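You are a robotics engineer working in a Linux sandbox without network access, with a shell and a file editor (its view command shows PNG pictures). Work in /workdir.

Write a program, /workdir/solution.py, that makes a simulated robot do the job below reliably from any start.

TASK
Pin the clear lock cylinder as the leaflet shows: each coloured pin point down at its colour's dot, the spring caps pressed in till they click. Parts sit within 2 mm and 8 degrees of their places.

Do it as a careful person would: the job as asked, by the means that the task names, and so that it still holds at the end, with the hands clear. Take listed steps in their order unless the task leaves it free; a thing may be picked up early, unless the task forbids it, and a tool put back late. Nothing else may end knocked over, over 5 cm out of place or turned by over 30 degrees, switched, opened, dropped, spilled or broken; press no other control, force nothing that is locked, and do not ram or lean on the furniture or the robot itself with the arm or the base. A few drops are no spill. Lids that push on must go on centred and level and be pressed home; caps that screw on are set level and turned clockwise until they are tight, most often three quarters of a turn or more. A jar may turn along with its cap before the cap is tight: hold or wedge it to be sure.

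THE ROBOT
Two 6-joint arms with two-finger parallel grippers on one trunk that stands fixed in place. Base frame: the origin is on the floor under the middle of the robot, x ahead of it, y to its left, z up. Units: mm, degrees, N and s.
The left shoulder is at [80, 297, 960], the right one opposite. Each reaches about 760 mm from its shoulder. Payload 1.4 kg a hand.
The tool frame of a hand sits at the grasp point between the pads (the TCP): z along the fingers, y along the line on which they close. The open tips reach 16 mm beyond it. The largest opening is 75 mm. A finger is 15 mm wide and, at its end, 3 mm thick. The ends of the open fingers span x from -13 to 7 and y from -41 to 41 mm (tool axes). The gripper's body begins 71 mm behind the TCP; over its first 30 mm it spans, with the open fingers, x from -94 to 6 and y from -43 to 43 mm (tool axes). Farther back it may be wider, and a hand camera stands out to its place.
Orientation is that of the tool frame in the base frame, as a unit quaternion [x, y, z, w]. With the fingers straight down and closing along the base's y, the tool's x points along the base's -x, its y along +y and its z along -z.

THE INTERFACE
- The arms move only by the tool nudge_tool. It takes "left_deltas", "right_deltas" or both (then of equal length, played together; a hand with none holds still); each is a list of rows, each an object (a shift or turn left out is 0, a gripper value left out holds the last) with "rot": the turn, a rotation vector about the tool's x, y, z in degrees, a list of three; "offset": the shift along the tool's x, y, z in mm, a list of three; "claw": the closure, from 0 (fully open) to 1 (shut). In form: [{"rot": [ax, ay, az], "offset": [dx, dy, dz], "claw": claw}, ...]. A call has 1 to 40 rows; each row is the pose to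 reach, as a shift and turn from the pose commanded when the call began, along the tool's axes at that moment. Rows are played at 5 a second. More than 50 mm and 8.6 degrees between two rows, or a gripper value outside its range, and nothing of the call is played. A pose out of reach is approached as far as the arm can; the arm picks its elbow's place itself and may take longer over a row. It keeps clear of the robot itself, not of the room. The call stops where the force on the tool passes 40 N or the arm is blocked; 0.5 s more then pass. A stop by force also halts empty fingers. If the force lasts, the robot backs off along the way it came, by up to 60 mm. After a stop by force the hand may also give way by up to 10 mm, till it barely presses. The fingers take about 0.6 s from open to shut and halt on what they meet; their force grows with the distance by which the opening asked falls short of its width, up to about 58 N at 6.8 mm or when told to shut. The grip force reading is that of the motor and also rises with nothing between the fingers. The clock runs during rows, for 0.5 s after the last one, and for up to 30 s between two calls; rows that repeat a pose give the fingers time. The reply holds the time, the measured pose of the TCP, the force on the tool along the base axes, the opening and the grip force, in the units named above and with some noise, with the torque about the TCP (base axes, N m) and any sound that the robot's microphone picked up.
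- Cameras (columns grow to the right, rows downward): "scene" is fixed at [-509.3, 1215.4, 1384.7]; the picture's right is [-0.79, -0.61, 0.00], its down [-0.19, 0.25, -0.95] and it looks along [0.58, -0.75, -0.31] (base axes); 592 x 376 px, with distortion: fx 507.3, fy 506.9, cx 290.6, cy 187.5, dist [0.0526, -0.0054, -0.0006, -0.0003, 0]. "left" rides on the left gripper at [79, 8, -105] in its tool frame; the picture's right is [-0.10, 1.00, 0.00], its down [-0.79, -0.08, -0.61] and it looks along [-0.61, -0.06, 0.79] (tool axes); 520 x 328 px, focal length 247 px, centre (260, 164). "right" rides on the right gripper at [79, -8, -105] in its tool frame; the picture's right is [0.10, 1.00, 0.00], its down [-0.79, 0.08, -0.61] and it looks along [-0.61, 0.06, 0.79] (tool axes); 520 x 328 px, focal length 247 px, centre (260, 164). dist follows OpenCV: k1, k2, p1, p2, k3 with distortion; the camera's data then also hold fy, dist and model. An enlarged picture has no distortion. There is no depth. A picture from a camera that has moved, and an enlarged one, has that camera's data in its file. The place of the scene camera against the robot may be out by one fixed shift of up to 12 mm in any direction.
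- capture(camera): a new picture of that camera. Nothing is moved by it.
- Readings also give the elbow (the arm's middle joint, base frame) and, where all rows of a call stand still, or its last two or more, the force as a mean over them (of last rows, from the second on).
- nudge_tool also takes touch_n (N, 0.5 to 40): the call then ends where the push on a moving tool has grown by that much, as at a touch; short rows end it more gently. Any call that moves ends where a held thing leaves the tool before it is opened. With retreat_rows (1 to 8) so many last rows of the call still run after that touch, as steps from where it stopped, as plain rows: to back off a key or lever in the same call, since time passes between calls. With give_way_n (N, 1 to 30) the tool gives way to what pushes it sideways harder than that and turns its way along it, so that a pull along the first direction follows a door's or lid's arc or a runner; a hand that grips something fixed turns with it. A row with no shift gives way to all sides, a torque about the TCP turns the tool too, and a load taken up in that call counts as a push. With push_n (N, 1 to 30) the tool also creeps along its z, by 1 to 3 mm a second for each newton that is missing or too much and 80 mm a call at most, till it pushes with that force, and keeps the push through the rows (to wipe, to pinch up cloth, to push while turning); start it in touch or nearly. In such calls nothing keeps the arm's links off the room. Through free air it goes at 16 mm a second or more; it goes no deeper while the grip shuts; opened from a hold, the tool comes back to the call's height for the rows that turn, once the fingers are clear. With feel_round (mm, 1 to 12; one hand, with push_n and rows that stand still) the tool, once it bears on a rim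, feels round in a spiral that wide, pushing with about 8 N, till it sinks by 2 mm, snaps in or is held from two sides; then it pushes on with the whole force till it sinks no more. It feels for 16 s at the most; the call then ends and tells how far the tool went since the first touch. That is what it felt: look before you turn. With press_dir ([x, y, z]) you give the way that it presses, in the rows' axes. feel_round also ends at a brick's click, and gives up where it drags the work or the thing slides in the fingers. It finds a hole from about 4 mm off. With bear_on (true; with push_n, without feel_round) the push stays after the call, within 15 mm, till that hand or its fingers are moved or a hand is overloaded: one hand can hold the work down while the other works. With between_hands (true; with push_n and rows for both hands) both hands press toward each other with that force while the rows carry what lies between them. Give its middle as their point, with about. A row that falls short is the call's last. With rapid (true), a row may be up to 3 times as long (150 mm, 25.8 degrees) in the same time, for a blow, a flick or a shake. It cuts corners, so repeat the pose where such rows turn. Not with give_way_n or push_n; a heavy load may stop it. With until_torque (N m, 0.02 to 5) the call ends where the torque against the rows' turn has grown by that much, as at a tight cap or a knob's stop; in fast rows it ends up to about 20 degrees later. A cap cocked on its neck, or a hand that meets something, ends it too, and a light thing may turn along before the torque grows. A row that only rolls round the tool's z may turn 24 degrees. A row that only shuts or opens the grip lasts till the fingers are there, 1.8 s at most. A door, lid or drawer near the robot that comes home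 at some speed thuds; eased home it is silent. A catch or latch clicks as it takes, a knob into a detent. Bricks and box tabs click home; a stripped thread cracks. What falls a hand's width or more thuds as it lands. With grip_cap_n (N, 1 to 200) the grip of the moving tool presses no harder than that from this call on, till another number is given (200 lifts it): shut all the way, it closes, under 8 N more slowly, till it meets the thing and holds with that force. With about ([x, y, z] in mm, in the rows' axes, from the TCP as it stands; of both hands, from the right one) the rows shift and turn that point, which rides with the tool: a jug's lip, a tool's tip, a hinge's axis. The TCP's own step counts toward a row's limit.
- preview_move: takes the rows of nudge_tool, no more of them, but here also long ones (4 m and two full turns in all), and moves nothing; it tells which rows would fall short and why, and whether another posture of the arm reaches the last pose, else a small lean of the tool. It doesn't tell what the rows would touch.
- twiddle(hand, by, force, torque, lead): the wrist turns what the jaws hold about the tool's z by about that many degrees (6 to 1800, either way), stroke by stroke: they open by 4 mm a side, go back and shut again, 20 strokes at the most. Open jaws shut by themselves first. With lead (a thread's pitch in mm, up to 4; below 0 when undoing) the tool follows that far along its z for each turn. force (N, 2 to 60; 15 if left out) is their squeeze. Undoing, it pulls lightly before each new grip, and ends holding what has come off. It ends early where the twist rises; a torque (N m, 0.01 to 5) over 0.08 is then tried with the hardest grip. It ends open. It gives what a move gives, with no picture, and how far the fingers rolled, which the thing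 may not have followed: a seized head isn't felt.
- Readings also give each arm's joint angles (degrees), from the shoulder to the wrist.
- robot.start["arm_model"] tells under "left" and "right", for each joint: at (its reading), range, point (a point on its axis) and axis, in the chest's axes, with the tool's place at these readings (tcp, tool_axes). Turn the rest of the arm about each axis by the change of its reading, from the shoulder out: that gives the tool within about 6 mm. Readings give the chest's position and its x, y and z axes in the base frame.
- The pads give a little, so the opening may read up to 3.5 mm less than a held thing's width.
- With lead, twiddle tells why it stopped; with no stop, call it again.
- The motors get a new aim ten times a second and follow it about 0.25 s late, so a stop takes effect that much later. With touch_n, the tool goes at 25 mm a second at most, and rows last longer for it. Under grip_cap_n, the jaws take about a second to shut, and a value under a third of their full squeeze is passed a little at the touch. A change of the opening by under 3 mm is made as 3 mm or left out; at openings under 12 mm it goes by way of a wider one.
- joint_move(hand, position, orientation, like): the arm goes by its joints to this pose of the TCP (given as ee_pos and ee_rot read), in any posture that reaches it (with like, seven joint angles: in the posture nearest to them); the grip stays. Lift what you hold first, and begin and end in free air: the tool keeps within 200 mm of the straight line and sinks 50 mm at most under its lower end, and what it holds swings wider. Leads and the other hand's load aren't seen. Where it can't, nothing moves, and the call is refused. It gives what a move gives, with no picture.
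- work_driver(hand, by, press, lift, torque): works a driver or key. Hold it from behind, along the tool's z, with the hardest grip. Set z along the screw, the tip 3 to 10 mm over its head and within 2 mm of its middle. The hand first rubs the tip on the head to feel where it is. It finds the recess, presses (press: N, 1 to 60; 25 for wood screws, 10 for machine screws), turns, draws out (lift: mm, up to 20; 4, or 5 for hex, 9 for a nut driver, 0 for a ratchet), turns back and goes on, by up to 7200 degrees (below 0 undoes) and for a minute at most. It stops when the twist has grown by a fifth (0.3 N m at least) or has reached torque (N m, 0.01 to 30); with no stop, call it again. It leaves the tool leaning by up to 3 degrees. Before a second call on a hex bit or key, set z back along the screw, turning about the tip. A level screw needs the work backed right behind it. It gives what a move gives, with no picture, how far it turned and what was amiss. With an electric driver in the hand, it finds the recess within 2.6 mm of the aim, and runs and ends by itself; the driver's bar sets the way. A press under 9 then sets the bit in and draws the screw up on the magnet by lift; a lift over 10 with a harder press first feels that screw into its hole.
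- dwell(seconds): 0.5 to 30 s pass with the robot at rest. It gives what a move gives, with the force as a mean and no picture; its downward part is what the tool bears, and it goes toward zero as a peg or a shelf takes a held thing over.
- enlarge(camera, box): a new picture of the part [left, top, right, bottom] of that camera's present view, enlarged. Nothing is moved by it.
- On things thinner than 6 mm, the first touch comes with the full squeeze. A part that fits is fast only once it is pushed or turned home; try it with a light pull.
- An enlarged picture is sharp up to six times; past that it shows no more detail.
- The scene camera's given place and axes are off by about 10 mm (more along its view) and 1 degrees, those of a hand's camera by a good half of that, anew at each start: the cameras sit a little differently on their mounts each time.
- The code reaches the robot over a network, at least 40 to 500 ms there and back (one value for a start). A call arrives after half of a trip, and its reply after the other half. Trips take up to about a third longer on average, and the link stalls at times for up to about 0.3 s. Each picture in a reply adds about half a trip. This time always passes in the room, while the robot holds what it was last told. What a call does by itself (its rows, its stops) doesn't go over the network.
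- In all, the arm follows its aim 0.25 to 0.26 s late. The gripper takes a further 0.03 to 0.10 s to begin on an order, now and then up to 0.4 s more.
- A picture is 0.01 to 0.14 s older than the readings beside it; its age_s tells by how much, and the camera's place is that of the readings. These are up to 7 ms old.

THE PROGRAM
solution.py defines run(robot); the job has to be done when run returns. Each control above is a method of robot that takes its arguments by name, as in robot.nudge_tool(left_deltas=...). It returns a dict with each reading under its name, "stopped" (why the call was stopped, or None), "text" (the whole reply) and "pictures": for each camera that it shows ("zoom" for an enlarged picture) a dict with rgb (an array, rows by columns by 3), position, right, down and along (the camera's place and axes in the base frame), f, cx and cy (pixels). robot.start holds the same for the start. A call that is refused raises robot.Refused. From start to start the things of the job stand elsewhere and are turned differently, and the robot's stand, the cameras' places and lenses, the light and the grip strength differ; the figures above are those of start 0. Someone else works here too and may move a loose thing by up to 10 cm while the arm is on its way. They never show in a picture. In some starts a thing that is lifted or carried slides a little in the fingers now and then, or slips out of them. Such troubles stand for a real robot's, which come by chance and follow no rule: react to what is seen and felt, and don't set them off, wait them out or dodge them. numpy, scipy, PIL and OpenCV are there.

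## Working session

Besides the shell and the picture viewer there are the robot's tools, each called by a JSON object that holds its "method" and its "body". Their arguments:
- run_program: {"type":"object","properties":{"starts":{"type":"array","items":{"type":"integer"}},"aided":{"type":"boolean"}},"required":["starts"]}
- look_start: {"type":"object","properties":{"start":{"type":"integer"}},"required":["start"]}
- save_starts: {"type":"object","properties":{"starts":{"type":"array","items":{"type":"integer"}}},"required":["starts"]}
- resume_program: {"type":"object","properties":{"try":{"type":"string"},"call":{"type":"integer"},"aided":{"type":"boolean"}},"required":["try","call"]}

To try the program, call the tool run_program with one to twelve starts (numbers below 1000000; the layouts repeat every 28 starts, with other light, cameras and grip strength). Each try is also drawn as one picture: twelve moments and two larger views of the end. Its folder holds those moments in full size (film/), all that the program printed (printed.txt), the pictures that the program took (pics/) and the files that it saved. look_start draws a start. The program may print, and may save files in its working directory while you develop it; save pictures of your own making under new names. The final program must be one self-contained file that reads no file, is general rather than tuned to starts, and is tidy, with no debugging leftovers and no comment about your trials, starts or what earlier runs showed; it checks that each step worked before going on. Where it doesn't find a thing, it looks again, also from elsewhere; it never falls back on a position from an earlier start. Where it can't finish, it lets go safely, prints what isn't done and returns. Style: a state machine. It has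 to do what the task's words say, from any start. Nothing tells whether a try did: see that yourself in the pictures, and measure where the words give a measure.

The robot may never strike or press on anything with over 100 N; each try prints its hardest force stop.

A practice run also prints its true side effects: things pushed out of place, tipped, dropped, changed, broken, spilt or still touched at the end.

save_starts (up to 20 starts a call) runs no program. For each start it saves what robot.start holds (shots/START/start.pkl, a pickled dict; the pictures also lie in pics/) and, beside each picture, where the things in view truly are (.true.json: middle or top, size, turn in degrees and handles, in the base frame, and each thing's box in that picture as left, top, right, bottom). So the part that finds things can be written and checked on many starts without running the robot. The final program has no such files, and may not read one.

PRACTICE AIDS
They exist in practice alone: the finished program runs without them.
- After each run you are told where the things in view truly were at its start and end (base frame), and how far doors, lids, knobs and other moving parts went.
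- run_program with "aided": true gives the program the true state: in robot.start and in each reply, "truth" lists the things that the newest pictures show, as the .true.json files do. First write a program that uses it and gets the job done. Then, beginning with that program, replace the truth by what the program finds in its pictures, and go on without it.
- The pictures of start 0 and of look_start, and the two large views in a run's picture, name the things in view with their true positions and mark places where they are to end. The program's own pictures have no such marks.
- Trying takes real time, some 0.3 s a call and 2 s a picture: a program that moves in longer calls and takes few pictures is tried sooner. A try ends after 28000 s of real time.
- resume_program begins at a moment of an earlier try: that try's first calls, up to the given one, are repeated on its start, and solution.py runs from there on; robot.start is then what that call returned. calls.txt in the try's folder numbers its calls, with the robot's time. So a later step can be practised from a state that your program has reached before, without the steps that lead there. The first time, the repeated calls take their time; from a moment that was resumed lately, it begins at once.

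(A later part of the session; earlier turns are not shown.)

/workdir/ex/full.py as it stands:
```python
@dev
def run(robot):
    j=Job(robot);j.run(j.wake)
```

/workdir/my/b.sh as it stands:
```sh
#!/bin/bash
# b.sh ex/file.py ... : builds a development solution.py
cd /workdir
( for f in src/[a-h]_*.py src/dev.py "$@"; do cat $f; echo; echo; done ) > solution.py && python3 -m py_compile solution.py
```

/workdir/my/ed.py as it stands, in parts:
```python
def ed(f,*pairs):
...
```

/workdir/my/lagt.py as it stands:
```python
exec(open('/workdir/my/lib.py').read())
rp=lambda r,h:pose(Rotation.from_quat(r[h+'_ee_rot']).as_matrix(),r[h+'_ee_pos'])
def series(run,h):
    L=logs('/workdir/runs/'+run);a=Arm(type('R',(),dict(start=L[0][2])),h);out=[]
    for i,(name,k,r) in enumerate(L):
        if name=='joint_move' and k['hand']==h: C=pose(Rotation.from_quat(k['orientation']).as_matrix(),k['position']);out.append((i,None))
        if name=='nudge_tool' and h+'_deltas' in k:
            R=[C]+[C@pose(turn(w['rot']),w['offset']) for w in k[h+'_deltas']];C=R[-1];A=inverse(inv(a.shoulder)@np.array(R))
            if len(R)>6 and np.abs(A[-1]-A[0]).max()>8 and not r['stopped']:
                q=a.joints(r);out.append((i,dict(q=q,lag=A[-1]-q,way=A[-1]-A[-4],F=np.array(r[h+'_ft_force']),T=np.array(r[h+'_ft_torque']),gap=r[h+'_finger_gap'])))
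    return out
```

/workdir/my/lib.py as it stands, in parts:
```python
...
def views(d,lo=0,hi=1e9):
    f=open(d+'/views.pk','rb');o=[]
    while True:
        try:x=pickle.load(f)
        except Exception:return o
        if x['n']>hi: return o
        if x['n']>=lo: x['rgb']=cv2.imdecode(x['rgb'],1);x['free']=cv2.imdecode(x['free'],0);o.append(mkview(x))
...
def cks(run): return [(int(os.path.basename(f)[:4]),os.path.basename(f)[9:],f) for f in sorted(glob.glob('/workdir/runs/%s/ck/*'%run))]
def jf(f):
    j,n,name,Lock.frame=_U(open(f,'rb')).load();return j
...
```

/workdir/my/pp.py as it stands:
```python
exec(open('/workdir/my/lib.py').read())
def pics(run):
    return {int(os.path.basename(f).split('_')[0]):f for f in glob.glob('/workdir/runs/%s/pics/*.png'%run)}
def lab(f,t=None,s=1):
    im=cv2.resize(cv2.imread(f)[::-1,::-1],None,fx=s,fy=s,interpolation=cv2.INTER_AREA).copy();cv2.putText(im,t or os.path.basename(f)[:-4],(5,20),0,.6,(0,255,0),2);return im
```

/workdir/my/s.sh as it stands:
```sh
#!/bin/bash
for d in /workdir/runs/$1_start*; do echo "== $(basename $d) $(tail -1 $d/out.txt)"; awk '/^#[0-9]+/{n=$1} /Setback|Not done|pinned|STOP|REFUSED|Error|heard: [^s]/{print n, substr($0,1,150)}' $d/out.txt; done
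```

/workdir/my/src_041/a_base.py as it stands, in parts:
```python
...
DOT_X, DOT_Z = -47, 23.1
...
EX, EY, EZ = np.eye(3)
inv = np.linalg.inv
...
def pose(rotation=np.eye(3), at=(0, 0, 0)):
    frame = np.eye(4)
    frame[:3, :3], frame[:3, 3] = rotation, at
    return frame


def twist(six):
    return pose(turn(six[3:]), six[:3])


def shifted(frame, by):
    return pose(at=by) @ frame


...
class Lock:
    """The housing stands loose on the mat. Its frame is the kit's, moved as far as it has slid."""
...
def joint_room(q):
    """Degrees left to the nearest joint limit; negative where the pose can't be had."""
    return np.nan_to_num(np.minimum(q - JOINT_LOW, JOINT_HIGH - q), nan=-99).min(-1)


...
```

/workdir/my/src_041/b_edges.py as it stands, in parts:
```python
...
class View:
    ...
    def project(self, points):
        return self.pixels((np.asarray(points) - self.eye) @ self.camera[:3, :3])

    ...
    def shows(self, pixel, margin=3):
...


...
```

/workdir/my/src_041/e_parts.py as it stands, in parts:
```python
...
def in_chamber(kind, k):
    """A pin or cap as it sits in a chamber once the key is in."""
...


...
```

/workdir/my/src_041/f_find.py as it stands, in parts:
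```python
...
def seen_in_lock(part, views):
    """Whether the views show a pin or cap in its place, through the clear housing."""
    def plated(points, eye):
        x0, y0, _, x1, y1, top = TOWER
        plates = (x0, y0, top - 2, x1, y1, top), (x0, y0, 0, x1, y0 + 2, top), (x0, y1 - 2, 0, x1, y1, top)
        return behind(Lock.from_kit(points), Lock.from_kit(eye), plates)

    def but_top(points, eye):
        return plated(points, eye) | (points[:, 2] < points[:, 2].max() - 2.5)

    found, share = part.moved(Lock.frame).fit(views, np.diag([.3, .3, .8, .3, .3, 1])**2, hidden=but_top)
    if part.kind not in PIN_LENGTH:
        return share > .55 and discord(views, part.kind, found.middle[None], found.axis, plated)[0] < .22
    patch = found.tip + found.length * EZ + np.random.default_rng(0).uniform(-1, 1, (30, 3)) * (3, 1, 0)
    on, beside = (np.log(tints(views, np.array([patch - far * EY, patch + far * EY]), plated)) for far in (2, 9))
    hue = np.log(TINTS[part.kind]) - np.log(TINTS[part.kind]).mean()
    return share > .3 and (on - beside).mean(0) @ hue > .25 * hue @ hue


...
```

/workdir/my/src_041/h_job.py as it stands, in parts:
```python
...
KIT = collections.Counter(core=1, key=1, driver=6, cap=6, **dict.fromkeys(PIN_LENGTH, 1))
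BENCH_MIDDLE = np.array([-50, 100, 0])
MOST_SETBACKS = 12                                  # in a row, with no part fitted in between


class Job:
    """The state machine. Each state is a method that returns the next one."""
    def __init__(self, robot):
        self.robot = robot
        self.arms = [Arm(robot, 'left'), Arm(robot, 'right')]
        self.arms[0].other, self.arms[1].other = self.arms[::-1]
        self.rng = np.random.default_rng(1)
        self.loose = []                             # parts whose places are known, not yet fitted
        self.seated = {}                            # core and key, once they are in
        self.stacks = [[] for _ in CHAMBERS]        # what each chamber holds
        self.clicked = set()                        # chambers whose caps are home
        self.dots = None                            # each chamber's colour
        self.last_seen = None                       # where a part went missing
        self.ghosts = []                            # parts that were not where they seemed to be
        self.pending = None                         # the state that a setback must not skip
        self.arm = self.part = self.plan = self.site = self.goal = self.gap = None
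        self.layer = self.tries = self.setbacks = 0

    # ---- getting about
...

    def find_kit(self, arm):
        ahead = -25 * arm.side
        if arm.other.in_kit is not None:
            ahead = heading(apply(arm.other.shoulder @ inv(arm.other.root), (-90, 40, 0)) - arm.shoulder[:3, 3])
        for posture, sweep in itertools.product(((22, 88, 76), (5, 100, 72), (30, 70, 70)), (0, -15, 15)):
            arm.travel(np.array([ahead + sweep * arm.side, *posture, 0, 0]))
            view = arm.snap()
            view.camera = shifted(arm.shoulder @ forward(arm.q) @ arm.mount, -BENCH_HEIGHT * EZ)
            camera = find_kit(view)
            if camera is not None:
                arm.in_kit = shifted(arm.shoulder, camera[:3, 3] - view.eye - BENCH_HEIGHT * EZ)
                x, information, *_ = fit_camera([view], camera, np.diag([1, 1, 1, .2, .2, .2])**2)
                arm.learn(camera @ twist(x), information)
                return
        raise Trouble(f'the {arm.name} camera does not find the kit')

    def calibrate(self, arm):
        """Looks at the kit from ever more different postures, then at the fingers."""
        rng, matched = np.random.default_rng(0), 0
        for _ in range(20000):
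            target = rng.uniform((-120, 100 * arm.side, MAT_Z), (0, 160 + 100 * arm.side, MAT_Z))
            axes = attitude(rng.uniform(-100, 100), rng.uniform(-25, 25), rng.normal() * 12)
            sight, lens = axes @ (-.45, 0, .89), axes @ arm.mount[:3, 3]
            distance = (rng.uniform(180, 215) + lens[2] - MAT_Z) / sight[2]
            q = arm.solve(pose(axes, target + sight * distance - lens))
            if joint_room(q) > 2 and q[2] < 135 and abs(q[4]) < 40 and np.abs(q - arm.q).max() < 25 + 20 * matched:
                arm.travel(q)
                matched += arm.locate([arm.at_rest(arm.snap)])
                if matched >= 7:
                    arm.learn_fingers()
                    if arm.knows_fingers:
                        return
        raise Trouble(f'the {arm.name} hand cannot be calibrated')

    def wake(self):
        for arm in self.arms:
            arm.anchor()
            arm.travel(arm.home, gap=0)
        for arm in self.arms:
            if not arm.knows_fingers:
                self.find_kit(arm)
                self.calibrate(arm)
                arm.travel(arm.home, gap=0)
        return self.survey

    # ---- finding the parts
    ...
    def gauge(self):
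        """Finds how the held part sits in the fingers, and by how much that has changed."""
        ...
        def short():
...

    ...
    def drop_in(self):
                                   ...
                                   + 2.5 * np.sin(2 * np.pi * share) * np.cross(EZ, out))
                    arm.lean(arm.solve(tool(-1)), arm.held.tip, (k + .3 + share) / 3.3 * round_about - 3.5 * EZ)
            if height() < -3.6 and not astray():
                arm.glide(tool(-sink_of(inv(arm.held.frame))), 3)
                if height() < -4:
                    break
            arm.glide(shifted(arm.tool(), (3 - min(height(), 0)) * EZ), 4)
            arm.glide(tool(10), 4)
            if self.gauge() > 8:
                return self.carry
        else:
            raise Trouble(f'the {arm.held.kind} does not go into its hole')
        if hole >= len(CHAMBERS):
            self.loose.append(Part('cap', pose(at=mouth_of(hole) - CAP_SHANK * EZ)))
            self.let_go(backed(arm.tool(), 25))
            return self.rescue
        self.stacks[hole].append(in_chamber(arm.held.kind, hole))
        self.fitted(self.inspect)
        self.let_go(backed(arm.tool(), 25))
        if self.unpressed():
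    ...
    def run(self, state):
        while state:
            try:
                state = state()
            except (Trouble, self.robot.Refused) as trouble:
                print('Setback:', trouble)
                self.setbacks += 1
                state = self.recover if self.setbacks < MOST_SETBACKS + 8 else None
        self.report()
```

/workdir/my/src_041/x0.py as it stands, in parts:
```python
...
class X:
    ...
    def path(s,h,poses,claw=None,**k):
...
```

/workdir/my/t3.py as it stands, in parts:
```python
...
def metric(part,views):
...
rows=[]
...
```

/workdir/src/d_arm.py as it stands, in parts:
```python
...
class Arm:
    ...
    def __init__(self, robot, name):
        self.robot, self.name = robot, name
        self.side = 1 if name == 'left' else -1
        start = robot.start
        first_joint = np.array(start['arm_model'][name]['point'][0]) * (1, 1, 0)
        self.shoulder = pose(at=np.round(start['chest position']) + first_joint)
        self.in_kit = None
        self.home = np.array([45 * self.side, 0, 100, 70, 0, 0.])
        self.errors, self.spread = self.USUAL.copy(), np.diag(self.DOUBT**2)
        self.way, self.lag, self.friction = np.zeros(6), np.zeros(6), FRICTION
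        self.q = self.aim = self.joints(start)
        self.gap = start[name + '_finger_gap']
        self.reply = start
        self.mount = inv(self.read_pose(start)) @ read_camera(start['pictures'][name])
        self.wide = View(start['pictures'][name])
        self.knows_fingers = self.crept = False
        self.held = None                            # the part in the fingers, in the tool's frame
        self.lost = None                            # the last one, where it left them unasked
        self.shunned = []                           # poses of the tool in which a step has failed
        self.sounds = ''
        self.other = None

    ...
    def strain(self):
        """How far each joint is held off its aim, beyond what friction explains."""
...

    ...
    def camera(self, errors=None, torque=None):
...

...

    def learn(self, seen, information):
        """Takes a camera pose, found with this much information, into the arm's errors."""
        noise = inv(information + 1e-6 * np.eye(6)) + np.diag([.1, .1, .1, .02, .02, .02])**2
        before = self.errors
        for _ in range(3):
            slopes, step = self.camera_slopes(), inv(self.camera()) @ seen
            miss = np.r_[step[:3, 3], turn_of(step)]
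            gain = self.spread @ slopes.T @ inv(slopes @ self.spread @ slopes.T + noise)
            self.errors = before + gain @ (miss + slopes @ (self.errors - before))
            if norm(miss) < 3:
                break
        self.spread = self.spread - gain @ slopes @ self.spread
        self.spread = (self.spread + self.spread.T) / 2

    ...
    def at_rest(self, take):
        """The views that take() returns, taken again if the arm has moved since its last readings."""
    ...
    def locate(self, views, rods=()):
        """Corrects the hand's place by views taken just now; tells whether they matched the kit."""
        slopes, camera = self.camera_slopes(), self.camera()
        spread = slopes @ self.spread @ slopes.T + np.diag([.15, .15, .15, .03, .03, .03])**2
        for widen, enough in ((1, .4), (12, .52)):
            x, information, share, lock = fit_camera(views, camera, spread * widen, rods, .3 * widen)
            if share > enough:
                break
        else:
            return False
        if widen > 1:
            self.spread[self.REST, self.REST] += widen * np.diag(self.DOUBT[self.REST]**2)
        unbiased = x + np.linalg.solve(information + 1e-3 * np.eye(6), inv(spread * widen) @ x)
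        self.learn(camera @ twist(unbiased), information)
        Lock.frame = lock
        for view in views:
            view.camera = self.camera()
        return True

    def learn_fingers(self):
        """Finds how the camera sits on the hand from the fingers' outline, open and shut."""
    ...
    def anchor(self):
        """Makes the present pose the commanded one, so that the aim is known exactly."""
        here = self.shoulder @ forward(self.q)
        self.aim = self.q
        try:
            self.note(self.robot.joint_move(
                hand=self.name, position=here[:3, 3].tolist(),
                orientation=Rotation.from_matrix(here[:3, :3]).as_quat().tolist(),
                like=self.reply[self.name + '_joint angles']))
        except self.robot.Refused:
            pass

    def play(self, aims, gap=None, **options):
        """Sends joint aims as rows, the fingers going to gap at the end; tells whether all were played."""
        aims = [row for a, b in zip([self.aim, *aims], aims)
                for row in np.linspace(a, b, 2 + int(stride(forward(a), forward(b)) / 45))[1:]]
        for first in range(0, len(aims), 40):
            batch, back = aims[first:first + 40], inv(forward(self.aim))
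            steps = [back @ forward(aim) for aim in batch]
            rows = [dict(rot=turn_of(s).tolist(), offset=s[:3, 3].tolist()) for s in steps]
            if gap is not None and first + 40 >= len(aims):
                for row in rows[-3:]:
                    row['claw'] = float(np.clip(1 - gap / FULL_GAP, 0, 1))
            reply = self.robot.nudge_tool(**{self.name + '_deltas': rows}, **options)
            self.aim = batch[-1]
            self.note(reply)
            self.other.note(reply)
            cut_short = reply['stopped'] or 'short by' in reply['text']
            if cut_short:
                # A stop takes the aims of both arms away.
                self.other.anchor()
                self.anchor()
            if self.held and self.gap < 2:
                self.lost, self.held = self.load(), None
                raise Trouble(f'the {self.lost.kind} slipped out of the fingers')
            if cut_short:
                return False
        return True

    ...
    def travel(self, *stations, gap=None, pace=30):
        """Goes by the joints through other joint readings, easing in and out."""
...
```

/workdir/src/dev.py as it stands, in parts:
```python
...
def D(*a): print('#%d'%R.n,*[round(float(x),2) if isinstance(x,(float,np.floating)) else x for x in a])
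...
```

```bash
cd /workdir; export OMP_NUM_THREADS=1 OPENBLAS_NUM_THREADS=1; mkdir -p my/keep1008 && cp runs/044_start1008/pics/0[0-9][0-9]_* my/keep1008/; cat my/lag2.py; cat > my/t4.py <<'E'
exec(open('/workdir/my/pp.py').read())
for n,name,f in cks('044_start1029')[::5]:
    j=jf(f);print(n,name,j.arms[0].strain().round(1),j.arms[1].strain().round(1))
E
timeout 200 python3 my/t4.py; for d in runs/04[1-4]_start*; do echo -n "$(basename $d):$(tail -1 $d/calls.txt | awk '{print $2}') "; done
```

```text
exec(open('/workdir/my/lagt.py').read())
# joints 0,4,5 carry no weight: their lag should be +-friction
def dev_(S):
    e=[[s['lag'][j]-np.sign(s['way'][j])*FRICTION[j] for s in S if abs(s['way'][j])>1] for j in(0,4,5)]
    return [round(float(np.median(np.abs(x))),2) if len(x)>1 else None for x in e]
for d in sorted(sum([glob.glob('/workdir/runs/%s_*'%p) for p in sys.argv[1:]],[])):
    run=os.path.basename(d);L=logs(d)
    if len(L)<150: continue
    stops=[(i,'left' if 'left_deltas' in k else 'right') for i,(n,k,r) in enumerate(L) if n=='nudge_tool' and r['stopped']]
    for h in('left','right'):
        S=[(i,s) for i,s in series(run,h) if s and s['gap']<40];cuts=[0]+[i for i,_ in stops]+[9999]
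        if not stops: cuts=[0,len(L)*2//3,9999]
        seg=[dev_([s for i,s in S if a<i<b]) for a,b in zip(cuts,cuts[1:])]
        if stops or max(x or 0 for s in seg for x in s)>.25: print(run,h,[(i,'own' if w==h else 'OTHER') for i,w in stops],seg)
0 wake [0. 0. 0. 0. 0. 0.] [0. 0. 0. 0. 0. 0.]
115 grasp [0. 0. 0. 0. 0. 0.] [ 0.  -0.2  1.  -1.   0.  -0.2]
125 approach [0. 0. 0. 0. 0. 0.] [ 0.   0.  -0.9  0.7  0.   0. ]
129 approach [0. 0. 0. 0. 0. 0.] [0. 0. 0. 0. 0. 0.]
137 choose [0. 0. 0. 0. 0. 0.] [0. 0. 0. 0. 0. 0.]
186 push_home [0. 0. 0. 0. 0. 0.] [-0.1  0.   0.   0.   0.   0. ]
200 recover [0. 0. 0. 0. 0. 0.] [ 0.   0.   1.2 -0.8 -0.1  0. ]
205 recover [0. 0. 0. 0. 0. 0.] [-0.1  0.   0.4 -0.   0.   0. ]
210 grasp [0. 0. 0. 0. 0. 0.] [ 0.   0.1  0.7 -0.5  0.  -0.1]
215 approach [0. 0. 0. 0. 0. 0.] [0. 0. 0. 0. 0. 0.]
220 approach [0. 0. 0. 0. 0. 0.] [0. 0. 0. 0. 0. 0.]
229 choose [0. 0. 0. 0. 0. 0.] [0. 0. 0. 0. 0. 0.]
234 choose [0. 0. 0. 0. 0. 0.] [0.  0.  0.2 0.  0.  0. ]
271 push_home [0. 0. 0. 0. 0. 0.] [-0.3  0.   0.9  0.   0.  -0.2]
290 carry [ 0. -0.  0.  0.  0.  0.] [ 0.   0.   0.6  0.  -0.5  0. ]
312 carry [ 0.   0.  -0.1  0.1  0.   0. ] [ 0.   0.   0.4  0.  -0.4  0. ]
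329 carry [ 0.  -0.1  0.   0.   0.   0. ] [ 0.   0.   0.3  0.  -0.4  0. ]
350 carry [ 0.   0.  -0.5  0.3  0.   0. ] [ 0.   0.   0.3  0.  -0.4  0. ]
367 carry [ 0.  -0.2  0.   0.   0.   0. ] [ 0.   0.   0.3  0.  -0.4  0. ]
381 survey [ 0.   0.  -0.2  0.3  0.   0. ] [ 0.   0.   0.2  0.  -0.4  0. ]
404 carry [0. 0. 0. 0. 0. 0.] [ 0.   0.   0.2  0.  -0.3  0. ]
419 choose [ 0.   0.   0.  -0.1  0.   0.1] [ 0.   0.   0.2  0.  -0.3  0. ]
440 choose [0. 0. 0. 0. 0. 0.] [ 0.   0.   0.2  0.  -0.3  0. ]
459 choose [ 0.   0.  -0.7  0.6  0.   0. ] [ 0.   0.   0.2  0.  -0.3  0. ]
481 choose [ 0.   0.  -0.6  0.7  0.   0. ] [ 0.   0.   0.2  0.  -0.3  0. ]
501 choose [ 0.   0.  -0.5  0.2  0.   0. ] [ 0.   0.   0.2  0.  -0.3  0. ]
523 choose [ 0.   0.  -0.3  0.2  0.   0. ] [ 0.   0.   0.2  0.  -0.3  0. ]
547 inspect [ 0.   0.  -0.9  0.7  0.   0. ] [ 0.   0.   0.2  0.  -0.3  0. ]
555 grasp [0.  0.  0.  0.1 0.  0. ] [ 0.   0.   0.2 -0.7  0.   0. ]
596 inspect [0. 0. 0. 0. 0. 0.] [ 0.  -1.6  6.3 -3.   0.   0. ]
630 choose [ 0.   0.  -0.2  0.   0.   0. ] [-0.1  0.   0.5 -0.1  0.   0. ]
721 recover [0. 0. 0. 0. 0. 0.] [-0.   0.   0.5  0.   0.1  0. ]
734 grasp [0. 0. 0. 0. 0. 0.] [ 0.   0.   0.8 -0.2  0.   0. ]
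739 approach [0. 0. 0. 0. 0. 0.] [0.  0.  0.1 0.  0.  0. ]
747 choose [0. 0. 0. 0. 0. 0.] [0. 0. 0. 0. 0. 0.]
752 rescue [0. 0. 0. 0. 0. 0.] [0. 0. 0. 0. 0. 0.]
760 survey [0. 0. 0. 0. 0. 0.] [0. 0. 0. 0. 0. 0.]
770 carry [0. 0. 0. 0. 0. 0.] [0.  0.  0.3 0.  0.  0. ]
828 press [0. 0. 0. 0. 0. 0.] [ 0.   0.   3.  -0.6  0.   0.1]
863 approach [0. 0. 0. 0. 0. 0.] [-0.   0.   1.1  0.   0.   0.1]
897 choose [0. 0. 0. 0. 0. 0.] [-0.1  0.   0.6  0.   0.   0. ]
919 press [ 0.   0.  -0.2  0.   0.   0. ] [-0.   0.   0.5  0.   0.   0. ]
940 drop_in [0. 0. 0. 0. 0. 0.] [-0.   0.   0.5  0.   0.   0. ]
972 carry [ 0.  -0.2  0.   0.   0.   0. ] [0.  0.  0.4 0.  0.  0. ]
998 rescue [0. 0. 0. 0. 0. 0.] [0.  0.  0.4 0.  0.  0. ]
041_start141:1716.1 041_start153:1175.6 041_start155:1153.8 041_start157:1240.9 041_start159:1261.0 041_start160:1206.9 041_start162:1276.4 041_start163:1150.5 041_start164:1305.5 041_start166:1313.0 042_start1010:1127.7 042_start1011:1441.3 042_start1012:1333.0 042_start1013:1265.5 042_start1014:1104.2 042_start1015:1174.5 042_start1016:1196.8 042_start1017:1397.2 042_start1018:3256.8 042_start1019:1301.8 043_start1018:870.9 044_start1008:45419.6 044_start1020:2136.0 044_start1022:1488.0 044_start1024:1192.7 044_start1026:1134.6 044_start1029:1820.7 044_start1033:1010.5 044_start1035:1408.4 044_start1039:1198.7 044_start1046:1374.5 
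```

```bash
cd /workdir; export OMP_NUM_THREADS=1 OPENBLAS_NUM_THREADS=1; sed -n '1,/^rows=/p' my/t3.py > my/t5.py; cat >> my/t5.py <<'E'
for d in sorted(glob.glob('/workdir/runs/0[34]*_start*')):
    run=os.path.basename(d)
    if '1008' in run or run<'037' or not os.path.exists(d+'/views.pk'): continue
    C=cks(run)
    sea=[(i,c) for i,c in enumerate(C[:-1]) if c[1]=='check_seat'][-1:]
    if not sea: continue
    i,c=sea[0];W=[v for v in views(d,c[0]+1,C[i+1][0]) if v.f>260];j=jf(C[i+1][2])
    for k in range(6):
        for kind in('green','purple','blue'):
            p=in_chamber(kind,k)
            if any(v.shows(v.project(p.tip+p.length*EZ),25) for v in W): rows.append((kind,k,*metric(p,W)))
for kind in('green','purple','blue'):
    A=np.array([r[1:] for r in rows if r[0]==kind]);print(kind,len(A),np.bincount(A[:,0].astype(int)),'top',np.percentile(A[:,2],[0,5,50,95,100]),'body',np.percentile(A[:,3],[0,5,50,95,100]))
E
timeout 400 python3 my/t5.py
```

```text
green 59 [ 0  0  5  6  8 40] top [-0.02 -0.01  0.04  0.06  0.06] body [-0.01 -0.01  0.01  0.02  0.03]
purple 59 [ 0  0  5  6  8 40] top [-0.17 -0.14 -0.09 -0.05 -0.04] body [-0.27 -0.19 -0.11  0.02  0.04]
blue 59 [ 0  0  5  6  8 40] top [-0.25 -0.15 -0.08 -0.04 -0.03] body [-0.36 -0.25 -0.14  0.04  0.06]
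```

```bash
cd /workdir; export OMP_NUM_THREADS=1 OPENBLAS_NUM_THREADS=1; cp -r src my/src_044; cat my/ed.py; cat > my/e1.py <<'E'
exec(open('/workdir/my/ed.py').read())
ed('d_arm.py',
"""        self.in_kit = None
        self.home = np.array([45 * self.side, 0, 100, 70, 0, 0.])
        self.errors, self.spread = self.USUAL.copy(), np.diag(self.DOUBT**2)
""","""        self.home = np.array([45 * self.side, 0, 100, 70, 0, 0.])
        self.unlearn()
""",
"""        self.knows_fingers = self.crept = False
""","""        self.knows_fingers = self.knows_aim = self.crept = False
""",
"""    def learn(self, seen, information):
""","""    def unlearn(self):
        self.in_kit, self.errors, self.spread = None, self.USUAL.copy(), np.diag(self.DOUBT**2)

    def learn(self, seen, information):
""",
"tells whether they matched the kit.","tells how well they matched the kit.",
"""        else:
            return False
        if widen > 1:""","""        else:
            return 0
        if widen > 1:""",
"""            view.camera = self.camera()
        return True
""","""            view.camera = self.camera()
        return share
""",
"""        self.aim = self.q
        try:""","""        self.aim, self.knows_aim = self.q, True
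        try:""",
"""        except self.robot.Refused:
            pass
""","""        except self.robot.Refused:
            self.knows_aim = False
""",
"""            if cut_short:
                # A stop takes the aims of both arms away.
                self.other.anchor()
                self.anchor()
""","""            for arm in (self.other, self):
                # A stop takes the aims of both arms away.
                if cut_short or not arm.knows_aim:
                    arm.anchor()
""")
ed('f_find.py',
"""    return share > .3 and (on - beside).mean(0) @ hue > .25 * hue @ hue
""","""    # An empty chamber shows the core's brass, so a warm colour has to stand out more.
    return share > .3 and (on - beside).mean(0) @ hue > (.25 if hue.argmax() == 0 else .13) * hue @ hue
""")
ed('h_job.py',
"""with no part fitted in between
""","""with no part fitted in between
MOST_TIME = 4000                                    # seconds, after which no new step is begun
""",
"""        self.layer = self.tries = self.setbacks = 0
""","""        self.layer = self.tries = self.setbacks = self.lookout = 0
""",
"""    def find_kit(self, arm):
        ahead = -25 * arm.side
        if arm.other.in_kit is not None:
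""","""    def find_kit(self, arm):
        \"\"\"Gives an arm a first idea of where it stands; each attempt looks from a new posture.\"\"\"
        arm.unlearn()
        ahead = -25 * arm.side
        if arm.other.in_kit is not None:
""",
"""        for posture, sweep in itertools.product(((22, 88, 76), (5, 100, 72), (30, 70, 70)), (0, -15, 15)):
            arm.travel(np.array([ahead + sweep * arm.side, *posture, 0, 0]))
""","""        for _ in LOOKOUTS:
            posture, sweep = LOOKOUTS[self.lookout % len(LOOKOUTS)]
            self.lookout += 1
            arm.travel(np.array([ahead + sweep * arm.side, *posture, 0, 0]))
""",
"""BENCH_MIDDLE = np.array([-50, 100, 0])
""","""BENCH_MIDDLE = np.array([-50, 100, 0])
LOOKOUTS = list(itertools.product(((22, 88, 76), (5, 100, 72), (30, 70, 70)), (0, -15, 15)))
""",
"""        rng, matched = np.random.default_rng(0), 0
""","""        rng, lock, shares = np.random.default_rng(self.setbacks), Lock.frame, []
""",
"""            if joint_room(q) > 2 and q[2] < 135 and abs(q[4]) < 40 and np.abs(q - arm.q).max() < 25 + 20 * matched:
                arm.travel(q)
                matched += arm.locate([arm.at_rest(arm.snap)])
                if matched >= 7:
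                    arm.learn_fingers()
                    if arm.knows_fingers:
                        return
        raise""","""            near = np.abs(q - arm.q).max() < 25 + 20 * np.count_nonzero(shares)
            if near and joint_room(q) > 2 and q[2] < 135 and abs(q[4]) < 40:
                arm.travel(q)
                shares.append(arm.locate([arm.at_rest(arm.snap)]))
                if len(shares) > 12 or len(shares) > 4 and np.median(shares) < .62 - .02 * self.setbacks:
                    break
                if np.count_nonzero(shares) >= 7:
                    arm.learn_fingers()
                    if arm.knows_fingers:
                        return
        Lock.frame = lock
        raise""",
"""        for arm in self.arms:
            arm.anchor()
            arm.travel(arm.home, gap=0)
""","""        for arm in self.arms:
            arm.anchor()
        for arm in self.arms:
            arm.travel(arm.home, gap=0)
""",
"""                self.calibrate(arm)
                arm.travel(arm.home, gap=0)
""","""                self.calibrate(arm)
                self.lookout = 0
                arm.travel(arm.home, gap=0)
""",
"""            if self.gauge() > 8:
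                return self.carry
""","""            if self.gauge() > 8:
                self.setbacks += 1
                return self.carry if self.setbacks < MOST_SETBACKS else self.recover
""",
"""        while state:
            try:""","""        while state:
            if self.arms[0].reply['time'] > MOST_TIME:
                self.setbacks = max(self.setbacks, MOST_SETBACKS)
            try:""")
E
python3 my/e1.py; diff -r my/src_044 src | grep -c '^[<>]'; grep -n "while " src/[a-h]*.py; grep -n -A22 "^class Lock" src/a_base.py; cat my/mock.py; cat my/final.py
```

```text
def ed(f,*pairs):
    f='/workdir/src/'+f if '/' not in f else f
    s=open(f).read()
    for a,b in zip(pairs[::2],pairs[1::2]):
        if isinstance(a,tuple):
            i=s.index(a[0]);j=len(s) if a[1] is None else s.index(a[1],i);s=s[:i]+b+s[j:]
        else:
            assert s.count(a)==1,(f,s.count(a),a)
            s=s.replace(a,b)
    open(f,'w').write(s)
56
src/b_edges.py:317:    while len(found):
src/d_arm.py:407:    """Forces that keep up a push while a sideways force grows, weaving from side to side."""
src/dev.py:28:        while R.views: _flush()
src/dev.py:54:    while len(R.views)>8: _flush()
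src/e_parts.py:96:    """A part and its pose: in the kit's frame while loose, the tool's while held, then the lock's."""
src/f_find.py:121:    while len(order) and len(found) < count:
src/h_job.py:364:            while stalls < 3 and short() > last + 4:
src/h_job.py:537:        while clearance(carried(tool, balls), rods) > 1 and joint_room(arm.solve(shifted(tool, -EZ))) > 0:
src/h_job.py:559:        while state:
118:class Lock:
119-    """The housing stands loose on the mat. Its frame is the kit's, moved as far as it has slid."""
120-
121-    frame = pose()
122-
123-    @classmethod
124-    def slid(cls, x, y, yaw):
125-        middle = pose(at=LOCK_MIDDLE)
126-        return cls.frame @ middle @ twist([x, y, 0, 0, 0, yaw]) @ inv(middle)
127-
128-    @classmethod
129-    def to_kit(cls, points):
130-        return apply(cls.frame, points)
131-
132-    @classmethod
133-    def from_kit(cls, points):
134-        return apply(inv(cls.frame), points)
135-
136-
137-# ---------------------------------------------------------------- arm kinematics
138-
139-JOINT_LOW = np.array([-140, -85, 21, -85, -84, -114.])
140-JOINT_HIGH = np.array([140, 114, 170, 85, 84, 114.])
# dry run of the state machine with perfect moves and stubbed vision
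exec(open('/workdir/my/lib.py').read())
cv2.setNumThreads(1)
import traceback
def play(self,aims,gap=None,**o):
    N[0]+=1;self.aim=aims[-1];self.q=np.array(aims[-1]);self.lag=np.zeros(6);self.friction=np.full(6,.01)
    assert np.isfinite(aims).all()
    self.sounds="snap"
    if gap is not None: self.gap=max(gap,J.plan.grip.width-1.5) if ST[0]=='grasp' else gap
    return True
Arm.play=play;Arm.anchor=lambda s:None;Arm.locate=lambda *a,**k:True
Arm.snap=Arm.panorama=lambda s:V[0];Arm.close_up=lambda s,*a:V[0]
Arm.lean=lambda s,r,p,f:s.glide(shifted(s.tool(),3*unit(f[-1])));Arm.give=lambda s,*a:np.zeros(6)
Part.fit=lambda s,*a,**k:(Part(s.kind,s.frame),.9)
def discord(*a): return np.zeros(1)
def dot_colours(v): return tuple('green purple orange red yellow blue'.split()),1
def seen_in_lock(part,views): return True
for k in map(int,sys.argv[1:]):
    arms,P=world(k);V,_=survey(k);t0=time.time();N=[0];ST=[''];out=[]
    J=Job(arms[0].robot);J.arms=arms;J.loose=P;J.arm=arms[1]
    for a in arms: a.lost=None;a.shunned=[];a.sounds=""
    s=J.read_dots
    while s:
        ST[0]=s.__name__
        try:
            s=s()
            if s==J.approach and (J.plan.cost>20 or J.plan.site.name=='mat' or ST[0]=='rescue' or J.part.kind=='core'): p=J.part;out.append('%s(%d,%d h%d t%d):%s%.0fw%d%s'%(p.kind,*p.middle[:2],heading(p.axis),angle(p.axis,EZ),J.plan.arm.name[0],J.plan.cost,J.plan.grip.width,'>' if J.plan.site.name=='mat' else ''))
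        except Trouble as t:
            out.append('[%s: %s]'%(ST[0],t));J.setbacks+=1;s=J.recover if J.setbacks<3 else None
        if len(out)>15: break
    print(k,'%.0fs'%(time.time()-t0),N,len(J.clicked),' | '.join(out),flush=True)
import glob
files=sorted(glob.glob('/workdir/src/[a-h]_*.py'))+['/workdir/src/z_run.py']
open('/workdir/solution.py','w').write('\n\n\n'.join(open(f).read().strip('\n') for f in files)+'\n')
```

```bash
cd /workdir; export OMP_NUM_THREADS=1 OPENBLAS_NUM_THREADS=1; cat > my/e2.py <<'E'
exec(open('/workdir/my/ed.py').read())
ed('h_job.py',
"""            while stalls < 3 and short() > last + 4:
                before = short()
""","""            for _ in range(60):
                before = short()
                if stalls >= 3 or before <= last + 4:
                    break
""")
E
python3 my/e2.py; rm -rf runs/044_start1008/views.pk runs/044_start1008/log.pk; grep -c "inlock False" runs/03[5-9]*/out.txt runs/04*/out.txt | grep -v ":0"; grep -h "inlock" runs/03[5-9]*/out.txt runs/04*/out.txt | awk '{split($5,a,"(");print a[1],$3,$4}' | grep -E "driver|cap" | sort -k1,1 -k2,2 -k3,3n | awk '{k=$1" "$2; if(n[k]++<12) s[k]=s[k]" "$3} END{for(k in s) print k,n[k],s[k]}'; timeout 300 python3 my/mock.py 0 21; my/b.sh ex/full.py && echo built
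```

```text
runs/035_start48/out.txt:12
runs/035_start55/out.txt:1
runs/036_start54/out.txt:6
runs/036_start79/out.txt:8
runs/037_start107/out.txt:3
runs/037_start113/out.txt:2
runs/038_start117/out.txt:5
runs/038_start130/out.txt:1
runs/038_start131/out.txt:5
runs/040_start113/out.txt:1
runs/041_start155/out.txt:5
runs/041_start160/out.txt:1
runs/041_start163/out.txt:1
runs/043_start1018/out.txt:4
runs/044_start1020/out.txt:9
runs/044_start1029/out.txt:18
cap True 349  0.55 0.55 0.68 0.72 0.76 0.76 0.78 0.79 0.79 0.8 0.8 0.81
cap False 47  0.0 0.0 0.0 0.09 0.09 0.09 0.1 0.1 0.1 0.1 0.1 0.1
driver True 449  0.73 0.73 0.73 0.73 0.74 0.74 0.75 0.75 0.75 0.75 0.76 0.76
driver False 25  0.0 0.21 0.26 0.28 0.29 0.3 0.31 0.31 0.31 0.32 0.33 0.33
0 17s [297] 6 core(-81,-458 h165 t88):r3w49
21 15s [297] 6 core(-104,-204 h-89 t89):r6w49
built
```

{"method": "run_program", "body": {"starts": [1008,1020,1029]}}

```text
start 1008: the program ran to its end; ended at 1541 s after 779 calls; force stops 0; side effects: none; picture: runs/045_start1008/film.png
truly, at the start (base frame, mm): cylinder core middle [419.0, -459.0, 767.0], turned 166.0 degrees; giant key middle [582.0, -181.0, 780.0], turned -90.0 degrees; green key pin middle [389.0, 156.0, 763.0], turned 73.0 degrees; driver pin middle [551.0, 348.0, 750.0], turned 129.0 degrees; purple key pin middle [440.0, 185.0, 768.0], turned -90.0 degrees; driver pin middle [525.0, 240.0, 761.0], turned -90.0 degrees; orange key pin middle [486.0, 314.0, 765.0], turned 48.0 degrees; driver pin middle [516.0, 203.0, 761.0], turned 134.0 degrees; red key pin middle [423.0, 363.0, 746.0], turned 176.0 degrees; driver pin middle [623.0, 298.0, 761.0], turned -144.0 degrees; yellow key pin middle [344.0, 273.0, 762.0], turned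 66.0 degrees; driver pin middle [583.0, 240.0, 761.0], turned -90.0 degrees; blue key pin middle [440.0, 240.0, 766.0], turned -90.0 degrees; driver pin middle [583.0, 155.0, 761.0], turned -33.0 degrees; spring cap middle [378.0, 118.0, 771.0], turned -90.0 degrees; spring cap middle [378.0, 76.0, 771.0], turned -90.0 degrees
truly, at the end (base frame, mm): cylinder core middle [495.0, 32.0, 798.0], turned -90.0 degrees; giant key middle [494.0, -1.0, 793.0], turned -90.0 degrees; green key pin middle [494.0, 86.0, 810.0], turned 64.0 degrees; driver pin middle [495.0, 85.0, 833.0], turned 89.0 degrees; purple key pin middle [495.0, 68.0, 806.0], turned -106.0 degrees; driver pin middle [494.0, 31.0, 833.0], turned -104.0 degrees; orange key pin middle [495.0, 50.0, 809.0], turned 15.0 degrees; driver pin middle [495.0, 67.0, 833.0], turned 124.0 degrees; red key pin middle [494.0, 32.0, 813.0], turned -16.0 degrees; driver pin middle [495.0, 13.0, 833.0], turned -172.0 degrees; yellow key pin middle [494.0, 14.0, 812.0], turned 39.0 degrees; driver pin middle [494.0, -5.0, 833.0], turned -122.0 degrees; blue key pin middle [494.0, -5.0, 807.0], turned -117.0 degrees; driver pin middle [495.0, 49.0, 833.0], turned -42.0 degrees; spring cap middle [495.0, 85.0, 863.0], turned -30.0 degrees; spring cap middle [495.0, 67.0, 863.0], turned -31.0 degrees

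start 1020: the program ran to its end; ended at 1319 s after 628 calls; force stops 0; side effects: none; picture: runs/045_start1020/film.png
truly, at the start (base frame, mm): cylinder core middle [425.0, -316.0, 773.0], turned 89.0 degrees; giant key middle [532.0, -181.0, 780.0], turned -90.0 degrees; green key pin middle [293.0, 167.0, 763.0], turned -12.0 degrees; driver pin middle [437.0, 311.0, 761.0], turned 60.0 degrees; purple key pin middle [390.0, 185.0, 768.0], turned -90.0 degrees; driver pin middle [507.0, 248.0, 761.0], turned 123.0 degrees; orange key pin middle [403.0, 363.0, 754.0], turned -76.0 degrees; driver pin middle [494.0, 170.0, 761.0], turned -42.0 degrees; red key pin middle [333.0, 371.0, 750.0], turned -26.0 degrees; driver pin middle [557.0, 272.0, 761.0], turned -125.0 degrees; yellow key pin middle [361.0, 233.0, 762.0], turned -165.0 degrees; driver pin middle [581.0, 202.0, 761.0], turned 20.0 degrees; blue key pin middle [413.0, 256.0, 766.0], turned -113.0 degrees; driver pin middle [533.0, 185.0, 761.0], turned -90.0 degrees; spring cap middle [360.0, 152.0, 758.0], turned 24.0 degrees; spring cap middle [328.0, 76.0, 771.0], turned -90.0 degrees
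truly, at the end (base frame, mm): cylinder core middle [445.0, 32.0, 798.0], turned -90.0 degrees; giant key middle [444.0, 0.0, 793.0], turned -90.0 degrees; driver pin middle [444.0, 67.0, 833.0], turned 20.0 degrees; purple key pin middle [445.0, 67.0, 806.0], turned -79.0 degrees; driver pin middle [445.0, 50.0, 833.0], turned 94.0 degrees; orange key pin middle [445.0, 50.0, 809.0], turned -127.0 degrees; driver pin middle [445.0, 31.0, 833.0], turned -73.0 degrees; red key pin middle [445.0, 32.0, 813.0], turned -77.0 degrees; driver pin middle [445.0, 14.0, 833.0], turned -151.0 degrees; yellow key pin middle [444.0, 14.0, 812.0], turned 170.0 degrees; driver pin middle [445.0, 86.0, 833.0], turned 0.0 degrees; blue key pin middle [444.0, -4.0, 807.0], turned -138.0 degrees; driver pin middle [445.0, -4.0, 833.0], turned -89.0 degrees; spring cap middle [445.0, 86.0, 863.0], turned 105.0 degrees; spring cap middle [445.0, 68.0, 863.0], turned -54.0 degrees; spring cap middle [445.0, 50.0, 863.0], turned -139.0 degrees

start 1029: the program ran to its end; ended at 1405 s after 731 calls; force stops 0; side effects: none; picture: runs/045_start1029/film.png
truly, at the start (base frame, mm): cylinder core middle [395.0, -204.0, 780.0], turned -90.0 degrees; giant key middle [582.0, -181.0, 780.0], turned -90.0 degrees; green key pin middle [382.0, 185.0, 763.0], turned -90.0 degrees; driver pin middle [553.0, 333.0, 761.0], turned 35.0 degrees; purple key pin middle [440.0, 185.0, 768.0], turned -90.0 degrees; driver pin middle [525.0, 240.0, 761.0], turned -90.0 degrees; orange key pin middle [483.0, 261.0, 765.0], turned 169.0 degrees; driver pin middle [521.0, 145.0, 761.0], turned 97.0 degrees; red key pin middle [378.0, 371.0, 750.0], turned -178.0 degrees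; driver pin middle [590.0, 272.0, 761.0], turned -139.0 degrees; yellow key pin middle [388.0, 218.0, 762.0], turned -5.0 degrees; driver pin middle [621.0, 242.0, 761.0], turned -115.0 degrees; blue key pin middle [433.0, 221.0, 766.0], turned -137.0 degrees; driver pin middle [622.0, 201.0, 761.0], turned -10.0 degrees; spring cap middle [378.0, 118.0, 771.0], turned -90.0 degrees; spring cap middle [297.0, 56.0, 747.0], turned -142.0 degrees
truly, at the end (base frame, mm): cylinder core middle [495.0, 32.0, 798.0], turned -90.0 degrees; giant key middle [495.0, 0.0, 793.0], turned -90.0 degrees; driver pin middle [495.0, 68.0, 833.0], turned 7.0 degrees; purple key pin middle [495.0, 67.0, 806.0], turned -101.0 degrees; driver pin middle [495.0, 13.0, 833.0], turned -108.0 degrees; orange key pin middle [495.0, 49.0, 809.0], turned 137.0 degrees; driver pin middle [494.0, 32.0, 833.0], turned 110.0 degrees; red key pin middle [495.0, 32.0, 813.0], turned 136.0 degrees; driver pin middle [494.0, -4.0, 833.0], turned 138.0 degrees; yellow key pin middle [495.0, 14.0, 812.0], turned -24.0 degrees; driver pin middle [495.0, 85.0, 833.0], turned -136.0 degrees; blue key pin middle [494.0, -4.0, 807.0], turned -167.0 degrees; driver pin middle [495.0, 50.0, 833.0], turned -30.0 degrees; spring cap middle [495.0, 86.0, 863.0], turned -90.0 degrees; spring cap middle [495.0, 50.0, 863.0], turned -158.0 degrees; spring cap middle [495.0, 32.0, 863.0], turned -72.0 degrees
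```

```bash
cd /workdir; my/s.sh 045; head -28 runs/045_start1008/out.txt | cut -c1-120
```

```text
== 045_start1008 calls 779 real 1496 cpu 181
#115 Setback: no core is found within reach
#190 Setback: the core is not where it was seen
#740 Setback: the cap lies otherwise than was thought
#778 The cylinder is pinned.
== 045_start1020 calls 628 real 1358 cpu 152
#627 The cylinder is pinned.
== 045_start1029 calls 731 real 1437 cpu 167
#108 #108 STOP None ["right hand out of reach, approached as far as the arm can: row 20 (row 20: the arm would meet the robot's body; short by 4.0 mm and 0
#110 #110 REFUSED joint_move it found no way there; nothing moved
#110 Setback: the right arm was stopped on its way
#112 #112 REFUSED joint_move it found no way there; nothing moved
#382 #382 STOP stopped in row 6 (left hand): the held thing left the tool; the commanded pose is now the measured one []
#382 Setback: the driver slipped out of the fingers
#452 #452 STOP stopped in row 8 (left hand): the held thing left the tool; the commanded pose is now the measured one []
#452 Setback: the driver slipped out of the fingers
#490 Setback: the driver lies otherwise than was thought
#730 The cylinder is pinned.
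#0 == wake t=0
#8   loc left OK 0.68 [-0.3  7.3 -0.1] lock [-0.1 -0.1 -0. ]
#10   loc left OK 0.84 [-0.4  1.9 -3.5] lock [-0.1 -0.1 -0. ]
#12   loc left OK 0.84 [ 0.7 -1.2 -0.7] lock [-0.1  0.  -0. ]
#14   loc left OK 0.77 [ 0.3 -0.7 -1.4] lock [-0.2  0.  -0. ]
#16   loc left OK 0.81 [ 0.8 -0.7 -0.8] lock [-0.3 -0.2  0. ]
#18   loc left OK 0.69 [-0.5 -0.4 -2.2] lock [-0.2 -0.2  0. ]
#20   loc left OK 0.78 [-0.   0.1 -0.1] lock [-0.2 -0.2  0. ]
#31   loc right OK 0.79 [-2.2  0.8  3.6] lock [-0.2 -0.3  0. ]
#33   loc right OK 0.89 [-0.4 -1.3  2.5] lock [-0.1 -0.3  0. ]
#35   loc right OK 0.76 [ 1.4  3.  -0.2] lock [ 0.1 -0.2  0. ]
#37   loc right OK 0.75 [0.9 1.1 0.4] lock [ 0.1 -0.1  0. ]
#39   loc right OK 0.79 [ 0.1 -0.6 -1. ] lock [ 0.1 -0.1  0. ]
#41   loc right OK 0.85 [ 0.2  1.1 -0.5] lock [ 0.1  0.1 -0. ]
#43   loc right OK 0.82 [0.3 0.4 0.2] lock [ 0.   0.1 -0. ]
#48 == survey t=99
#53   loc left OK 0.76 [-0.2  0.9 -1.2] lock [-0. -0.  0.]
#58   loc left OK 0.8 [ 0.6 -0.8 -0.8] lock [-0.1  0.1 -0.1]
#63   loc left OK 0.87 [-0.6 -1.6 -0.4] lock [-0.1  0.1 -0.1]
#69   loc left OK 0.82 [ 0.   0.7 -0.5] lock [ 0.2 -0.1 -0.1]
#74   loc left OK 0.82 [-0.5 -0.3  0.1] lock [ 0.2 -0.1 -0.1]
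#79   loc left OK 0.86 [-0.1 -0.1  0. ] lock [ 0.2 -0.1 -0.1]
#85   loc right OK 0.71 [-0.9  0.6 -1.1] lock [ 0.1 -0.1 -0.1]
#90   loc right OK 0.83 [ 0.1 -0.2 -0.7] lock [ 0.1  0.1 -0.1]
#95   loc right OK 0.76 [-0.2 -0.2 -0.5] lock [ 0.   0.1 -0.1]
#101   loc right OK 0.84 [ 0.1  0.6 -0.3] lock [ 0.   0.1 -0.1]
#106   loc right OK 0.8 [ 0.8  0.1 -0.5] lock [ 0.1  0.2 -0. ]
#106 SELECT {'core': 1, 'key': 1, 'driver': 6, 'cap': 6, 'red': 1, 'yellow': 1, 'green': 1, 'orange': 1, 'blue': 1, 'pur
```

```bash
cd /workdir; export OMP_NUM_THREADS=1 OPENBLAS_NUM_THREADS=1; awk '{n=substr($1,2)+0} (n>=106 && n<275) || /^Setback/' runs/045_start1008/out.txt | grep -v "  loc " | sed -E 's/ (cap|driver|red|green|blue|yellow|orange|purple)\([^)]*\)//g' | cut -c1-330 | head -50; cat > ex/cal.py <<'E'
_fk=Job.find_kit;_n=collections.Counter()
def _find(self,arm):
    _fk(self,arm);_n[arm.name]+=1
    if _n[arm.name]==1:
        cam=arm.camera();p=pose(at=(DOT_X,40,DOT_Z));bad=p@twist([0,0,0,1.5,4,1])@inv(p)@cam
        k=arm.in_kit;arm.unlearn();arm.in_kit=shifted(k,bad[:3,3]-cam[:3,3]);arm.learn(bad,np.diag([10,10,10,300,300,300.]));D('INJECTED',arm.name)
Job.find_kit=_find
Job.survey=lambda s:None
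@dev
def run(robot):
    j=Job(robot);j.run(j.wake)
E
my/b.sh ex/cal.py
```

```text
#106 SELECT {'core': 1, 'key': 1, 'driver': 6, 'cap': 6, 'red': 1, 'yellow': 1, 'green': 1, 'orange': 1, 'blue': 1, 'purple': 1} 0.2 cap52 pur50 blu50 ora48 gre48 yel48 cap47 dri46 cap46 key45 cap45 dri43 dri43 cap42 dri42 dri42 cap40 red40 dri38
#106 LOOSE {'core': 1} key(82.1,-181.3,44.6 [-0.3 -0.2 -0. ])
#106 == read_dots t=196
#109 dots (('green', 'purple', 'orange', 'red', 'yellow', 'blue'), np.float64(0.103235098640861))
#112 dots (('green', 'purple', 'orange', 'red', 'yellow', 'blue'), np.float64(0.10915860589617377))
#115 dots (('green', 'purple', 'orange', 'red', 'yellow', 'blue'), np.float64(0.3867576370393094))
#115 ('green', 'purple', 'orange', 'red', 'yellow', 'blue')
#115 == rescue t=241
#115 == choose t=241
Setback: no core is found within reach
#115 == recover t=241
#116 == survey t=244
#186 SELECT {'core': 1} 0.2 cor35
#186 LOOSE {} key(82.1,-181.3,44.6 [-0.3 -0.2 -0. ]) core(-86.1,-463.6,19.2 [  12.3   12.9 -104.4])
#186 == rescue t=354
#186 == choose t=354
#186 PLAN core(-86.1,-463.6,19.2 [  12.3   12.9 -104.4]) right bore None cost 3.91 1.05 0.04 w 49.4 59.4 z [ 0.24 -0.83 -0.5 ] [-26.  26. 132.  -5.   3. -11.]
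#186 == approach t=354
#190   fit 0.49 (0.14 23) core(-81.2,-452.9,20.1 [  11.4   10.6 -104.1]) d [ 4.9 10.7  0.8] [1.  0.5 1.8]
Setback: the core is not where it was seen
#190 == recover t=374
#191 == survey t=379
#192     grip pad [-114.5 -453.3   97.1] F [0.1, 0.2, -1.0] gap 0.0
#207 SELECT {'core': 1} 0.37 
#222 SELECT {'core': 1} 0.35 cor37
#222 LOOSE {} key(82.1,-181.3,44.6 [-0.3 -0.2 -0. ]) core(-79.7,-452.5,27.2 [  -3.3   -0.6 -104.5])
#222 == rescue t=414
#222 == choose t=414
#222 PLAN core(-79.7,-452.5,27.2 [  -3.3   -0.6 -104.5]) right bore None cost 3.28 0.25 0.02 w 49.4 59.4 z [ 0.   -0.87 -0.5 ] [-22.  27. 128.  -4.  -0.  -9.]
#222 == approach t=414
#226   fit 0.89 (0.89 1) core(-79.5,-452.7,26.5 [  -3.6   -0.6 -104.5]) d [ 0.3 -0.1 -0.7] [-0.2  0.   0.2]
#226 == grasp t=430
#227     glide pad [ -90.  -450.4   16.8] miss [ 0.9 -0.2 -0.2 -0.1 -0.2 -0.1] F [0.0, -0.8, 1.0] gap 58.9
#227     trim pad [ -90.  -450.4   16.8] miss [ 0.9 -0.2 -0.2 -0.1 -0.2 -0.1] F [0.0, -0.8, 1.0] gap 58.9
#228     grip pad [ -90.  -450.5   16.8] F [1.3, 1.1, 2.6] gap 48.4
#229     glide tip [ -10.2 -471.1   65.6] [  -3.8   -0.3 -104.6] F [0.1, 0.6, -3.9] gap 48.4
#229 == carry t=439
#233   fit 0.73 (0.73 1) core(-14.3,-0.4,8.5 [ 111.1 -109.8  -29.7]) d [-0.2 -0.4 -0. ] [-0.2 -0.6 -0.1]
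#233 == slide_in t=445
#234     glide tip [ -7.3 -37.2  55.3] [-0.5  0.4  0.1] F [-2.7, -1.3, -1.4] gap 48.4
#237     trim tip [ -4.6 -27.9  58.8] [-0.1 -0.1 -0.1] F [0.5, -0.5, -3.5] gap 48.4
#238     glide tip [ -4.6 -21.3  57.3] [ 0.  -0.  -0.3] F [-1.3, -1.8, -2.2] gap 48.4
#239     lean tip [ -4.  -13.8  59.4] [ 0.9 -0.4  0.3] F [1.0, -1.0, -2.3] gap 48.4
#240     glide tip [-4.3 -2.2 59.3] [ 0.7 -0.4  0.1] F [-1.4, -1.2, -3.5] gap 48.4
#241     glide tip [-4.2 14.5 59.4] [ 0.6 -0.6  0.1] F [-0.4, -1.4, -3.2] gap 48.4
#242     glide tip [-4.  39.1 59.7] [ 0.5 -0.8  0.3] F [-0.4, -1.5, -3.4] gap 48.4
#243     glide tip [-3.8 38.9 60. ] [ 0.5 -0.7  0.3] F [-2.9, -0.9, -3.0] gap 48.4
#244     grip pad [ -1.3 -42.8  49.8] F [-1.8, -0.3, -0.6] gap 59.7
#245     glide pad [ -6.3 -70.1  96.1] miss [ 2.5 -2.3  0.4  0.   0.  -0.2] F [2.3, 1.8, -1.5] gap 59.7
#245 == push_home t=473
```

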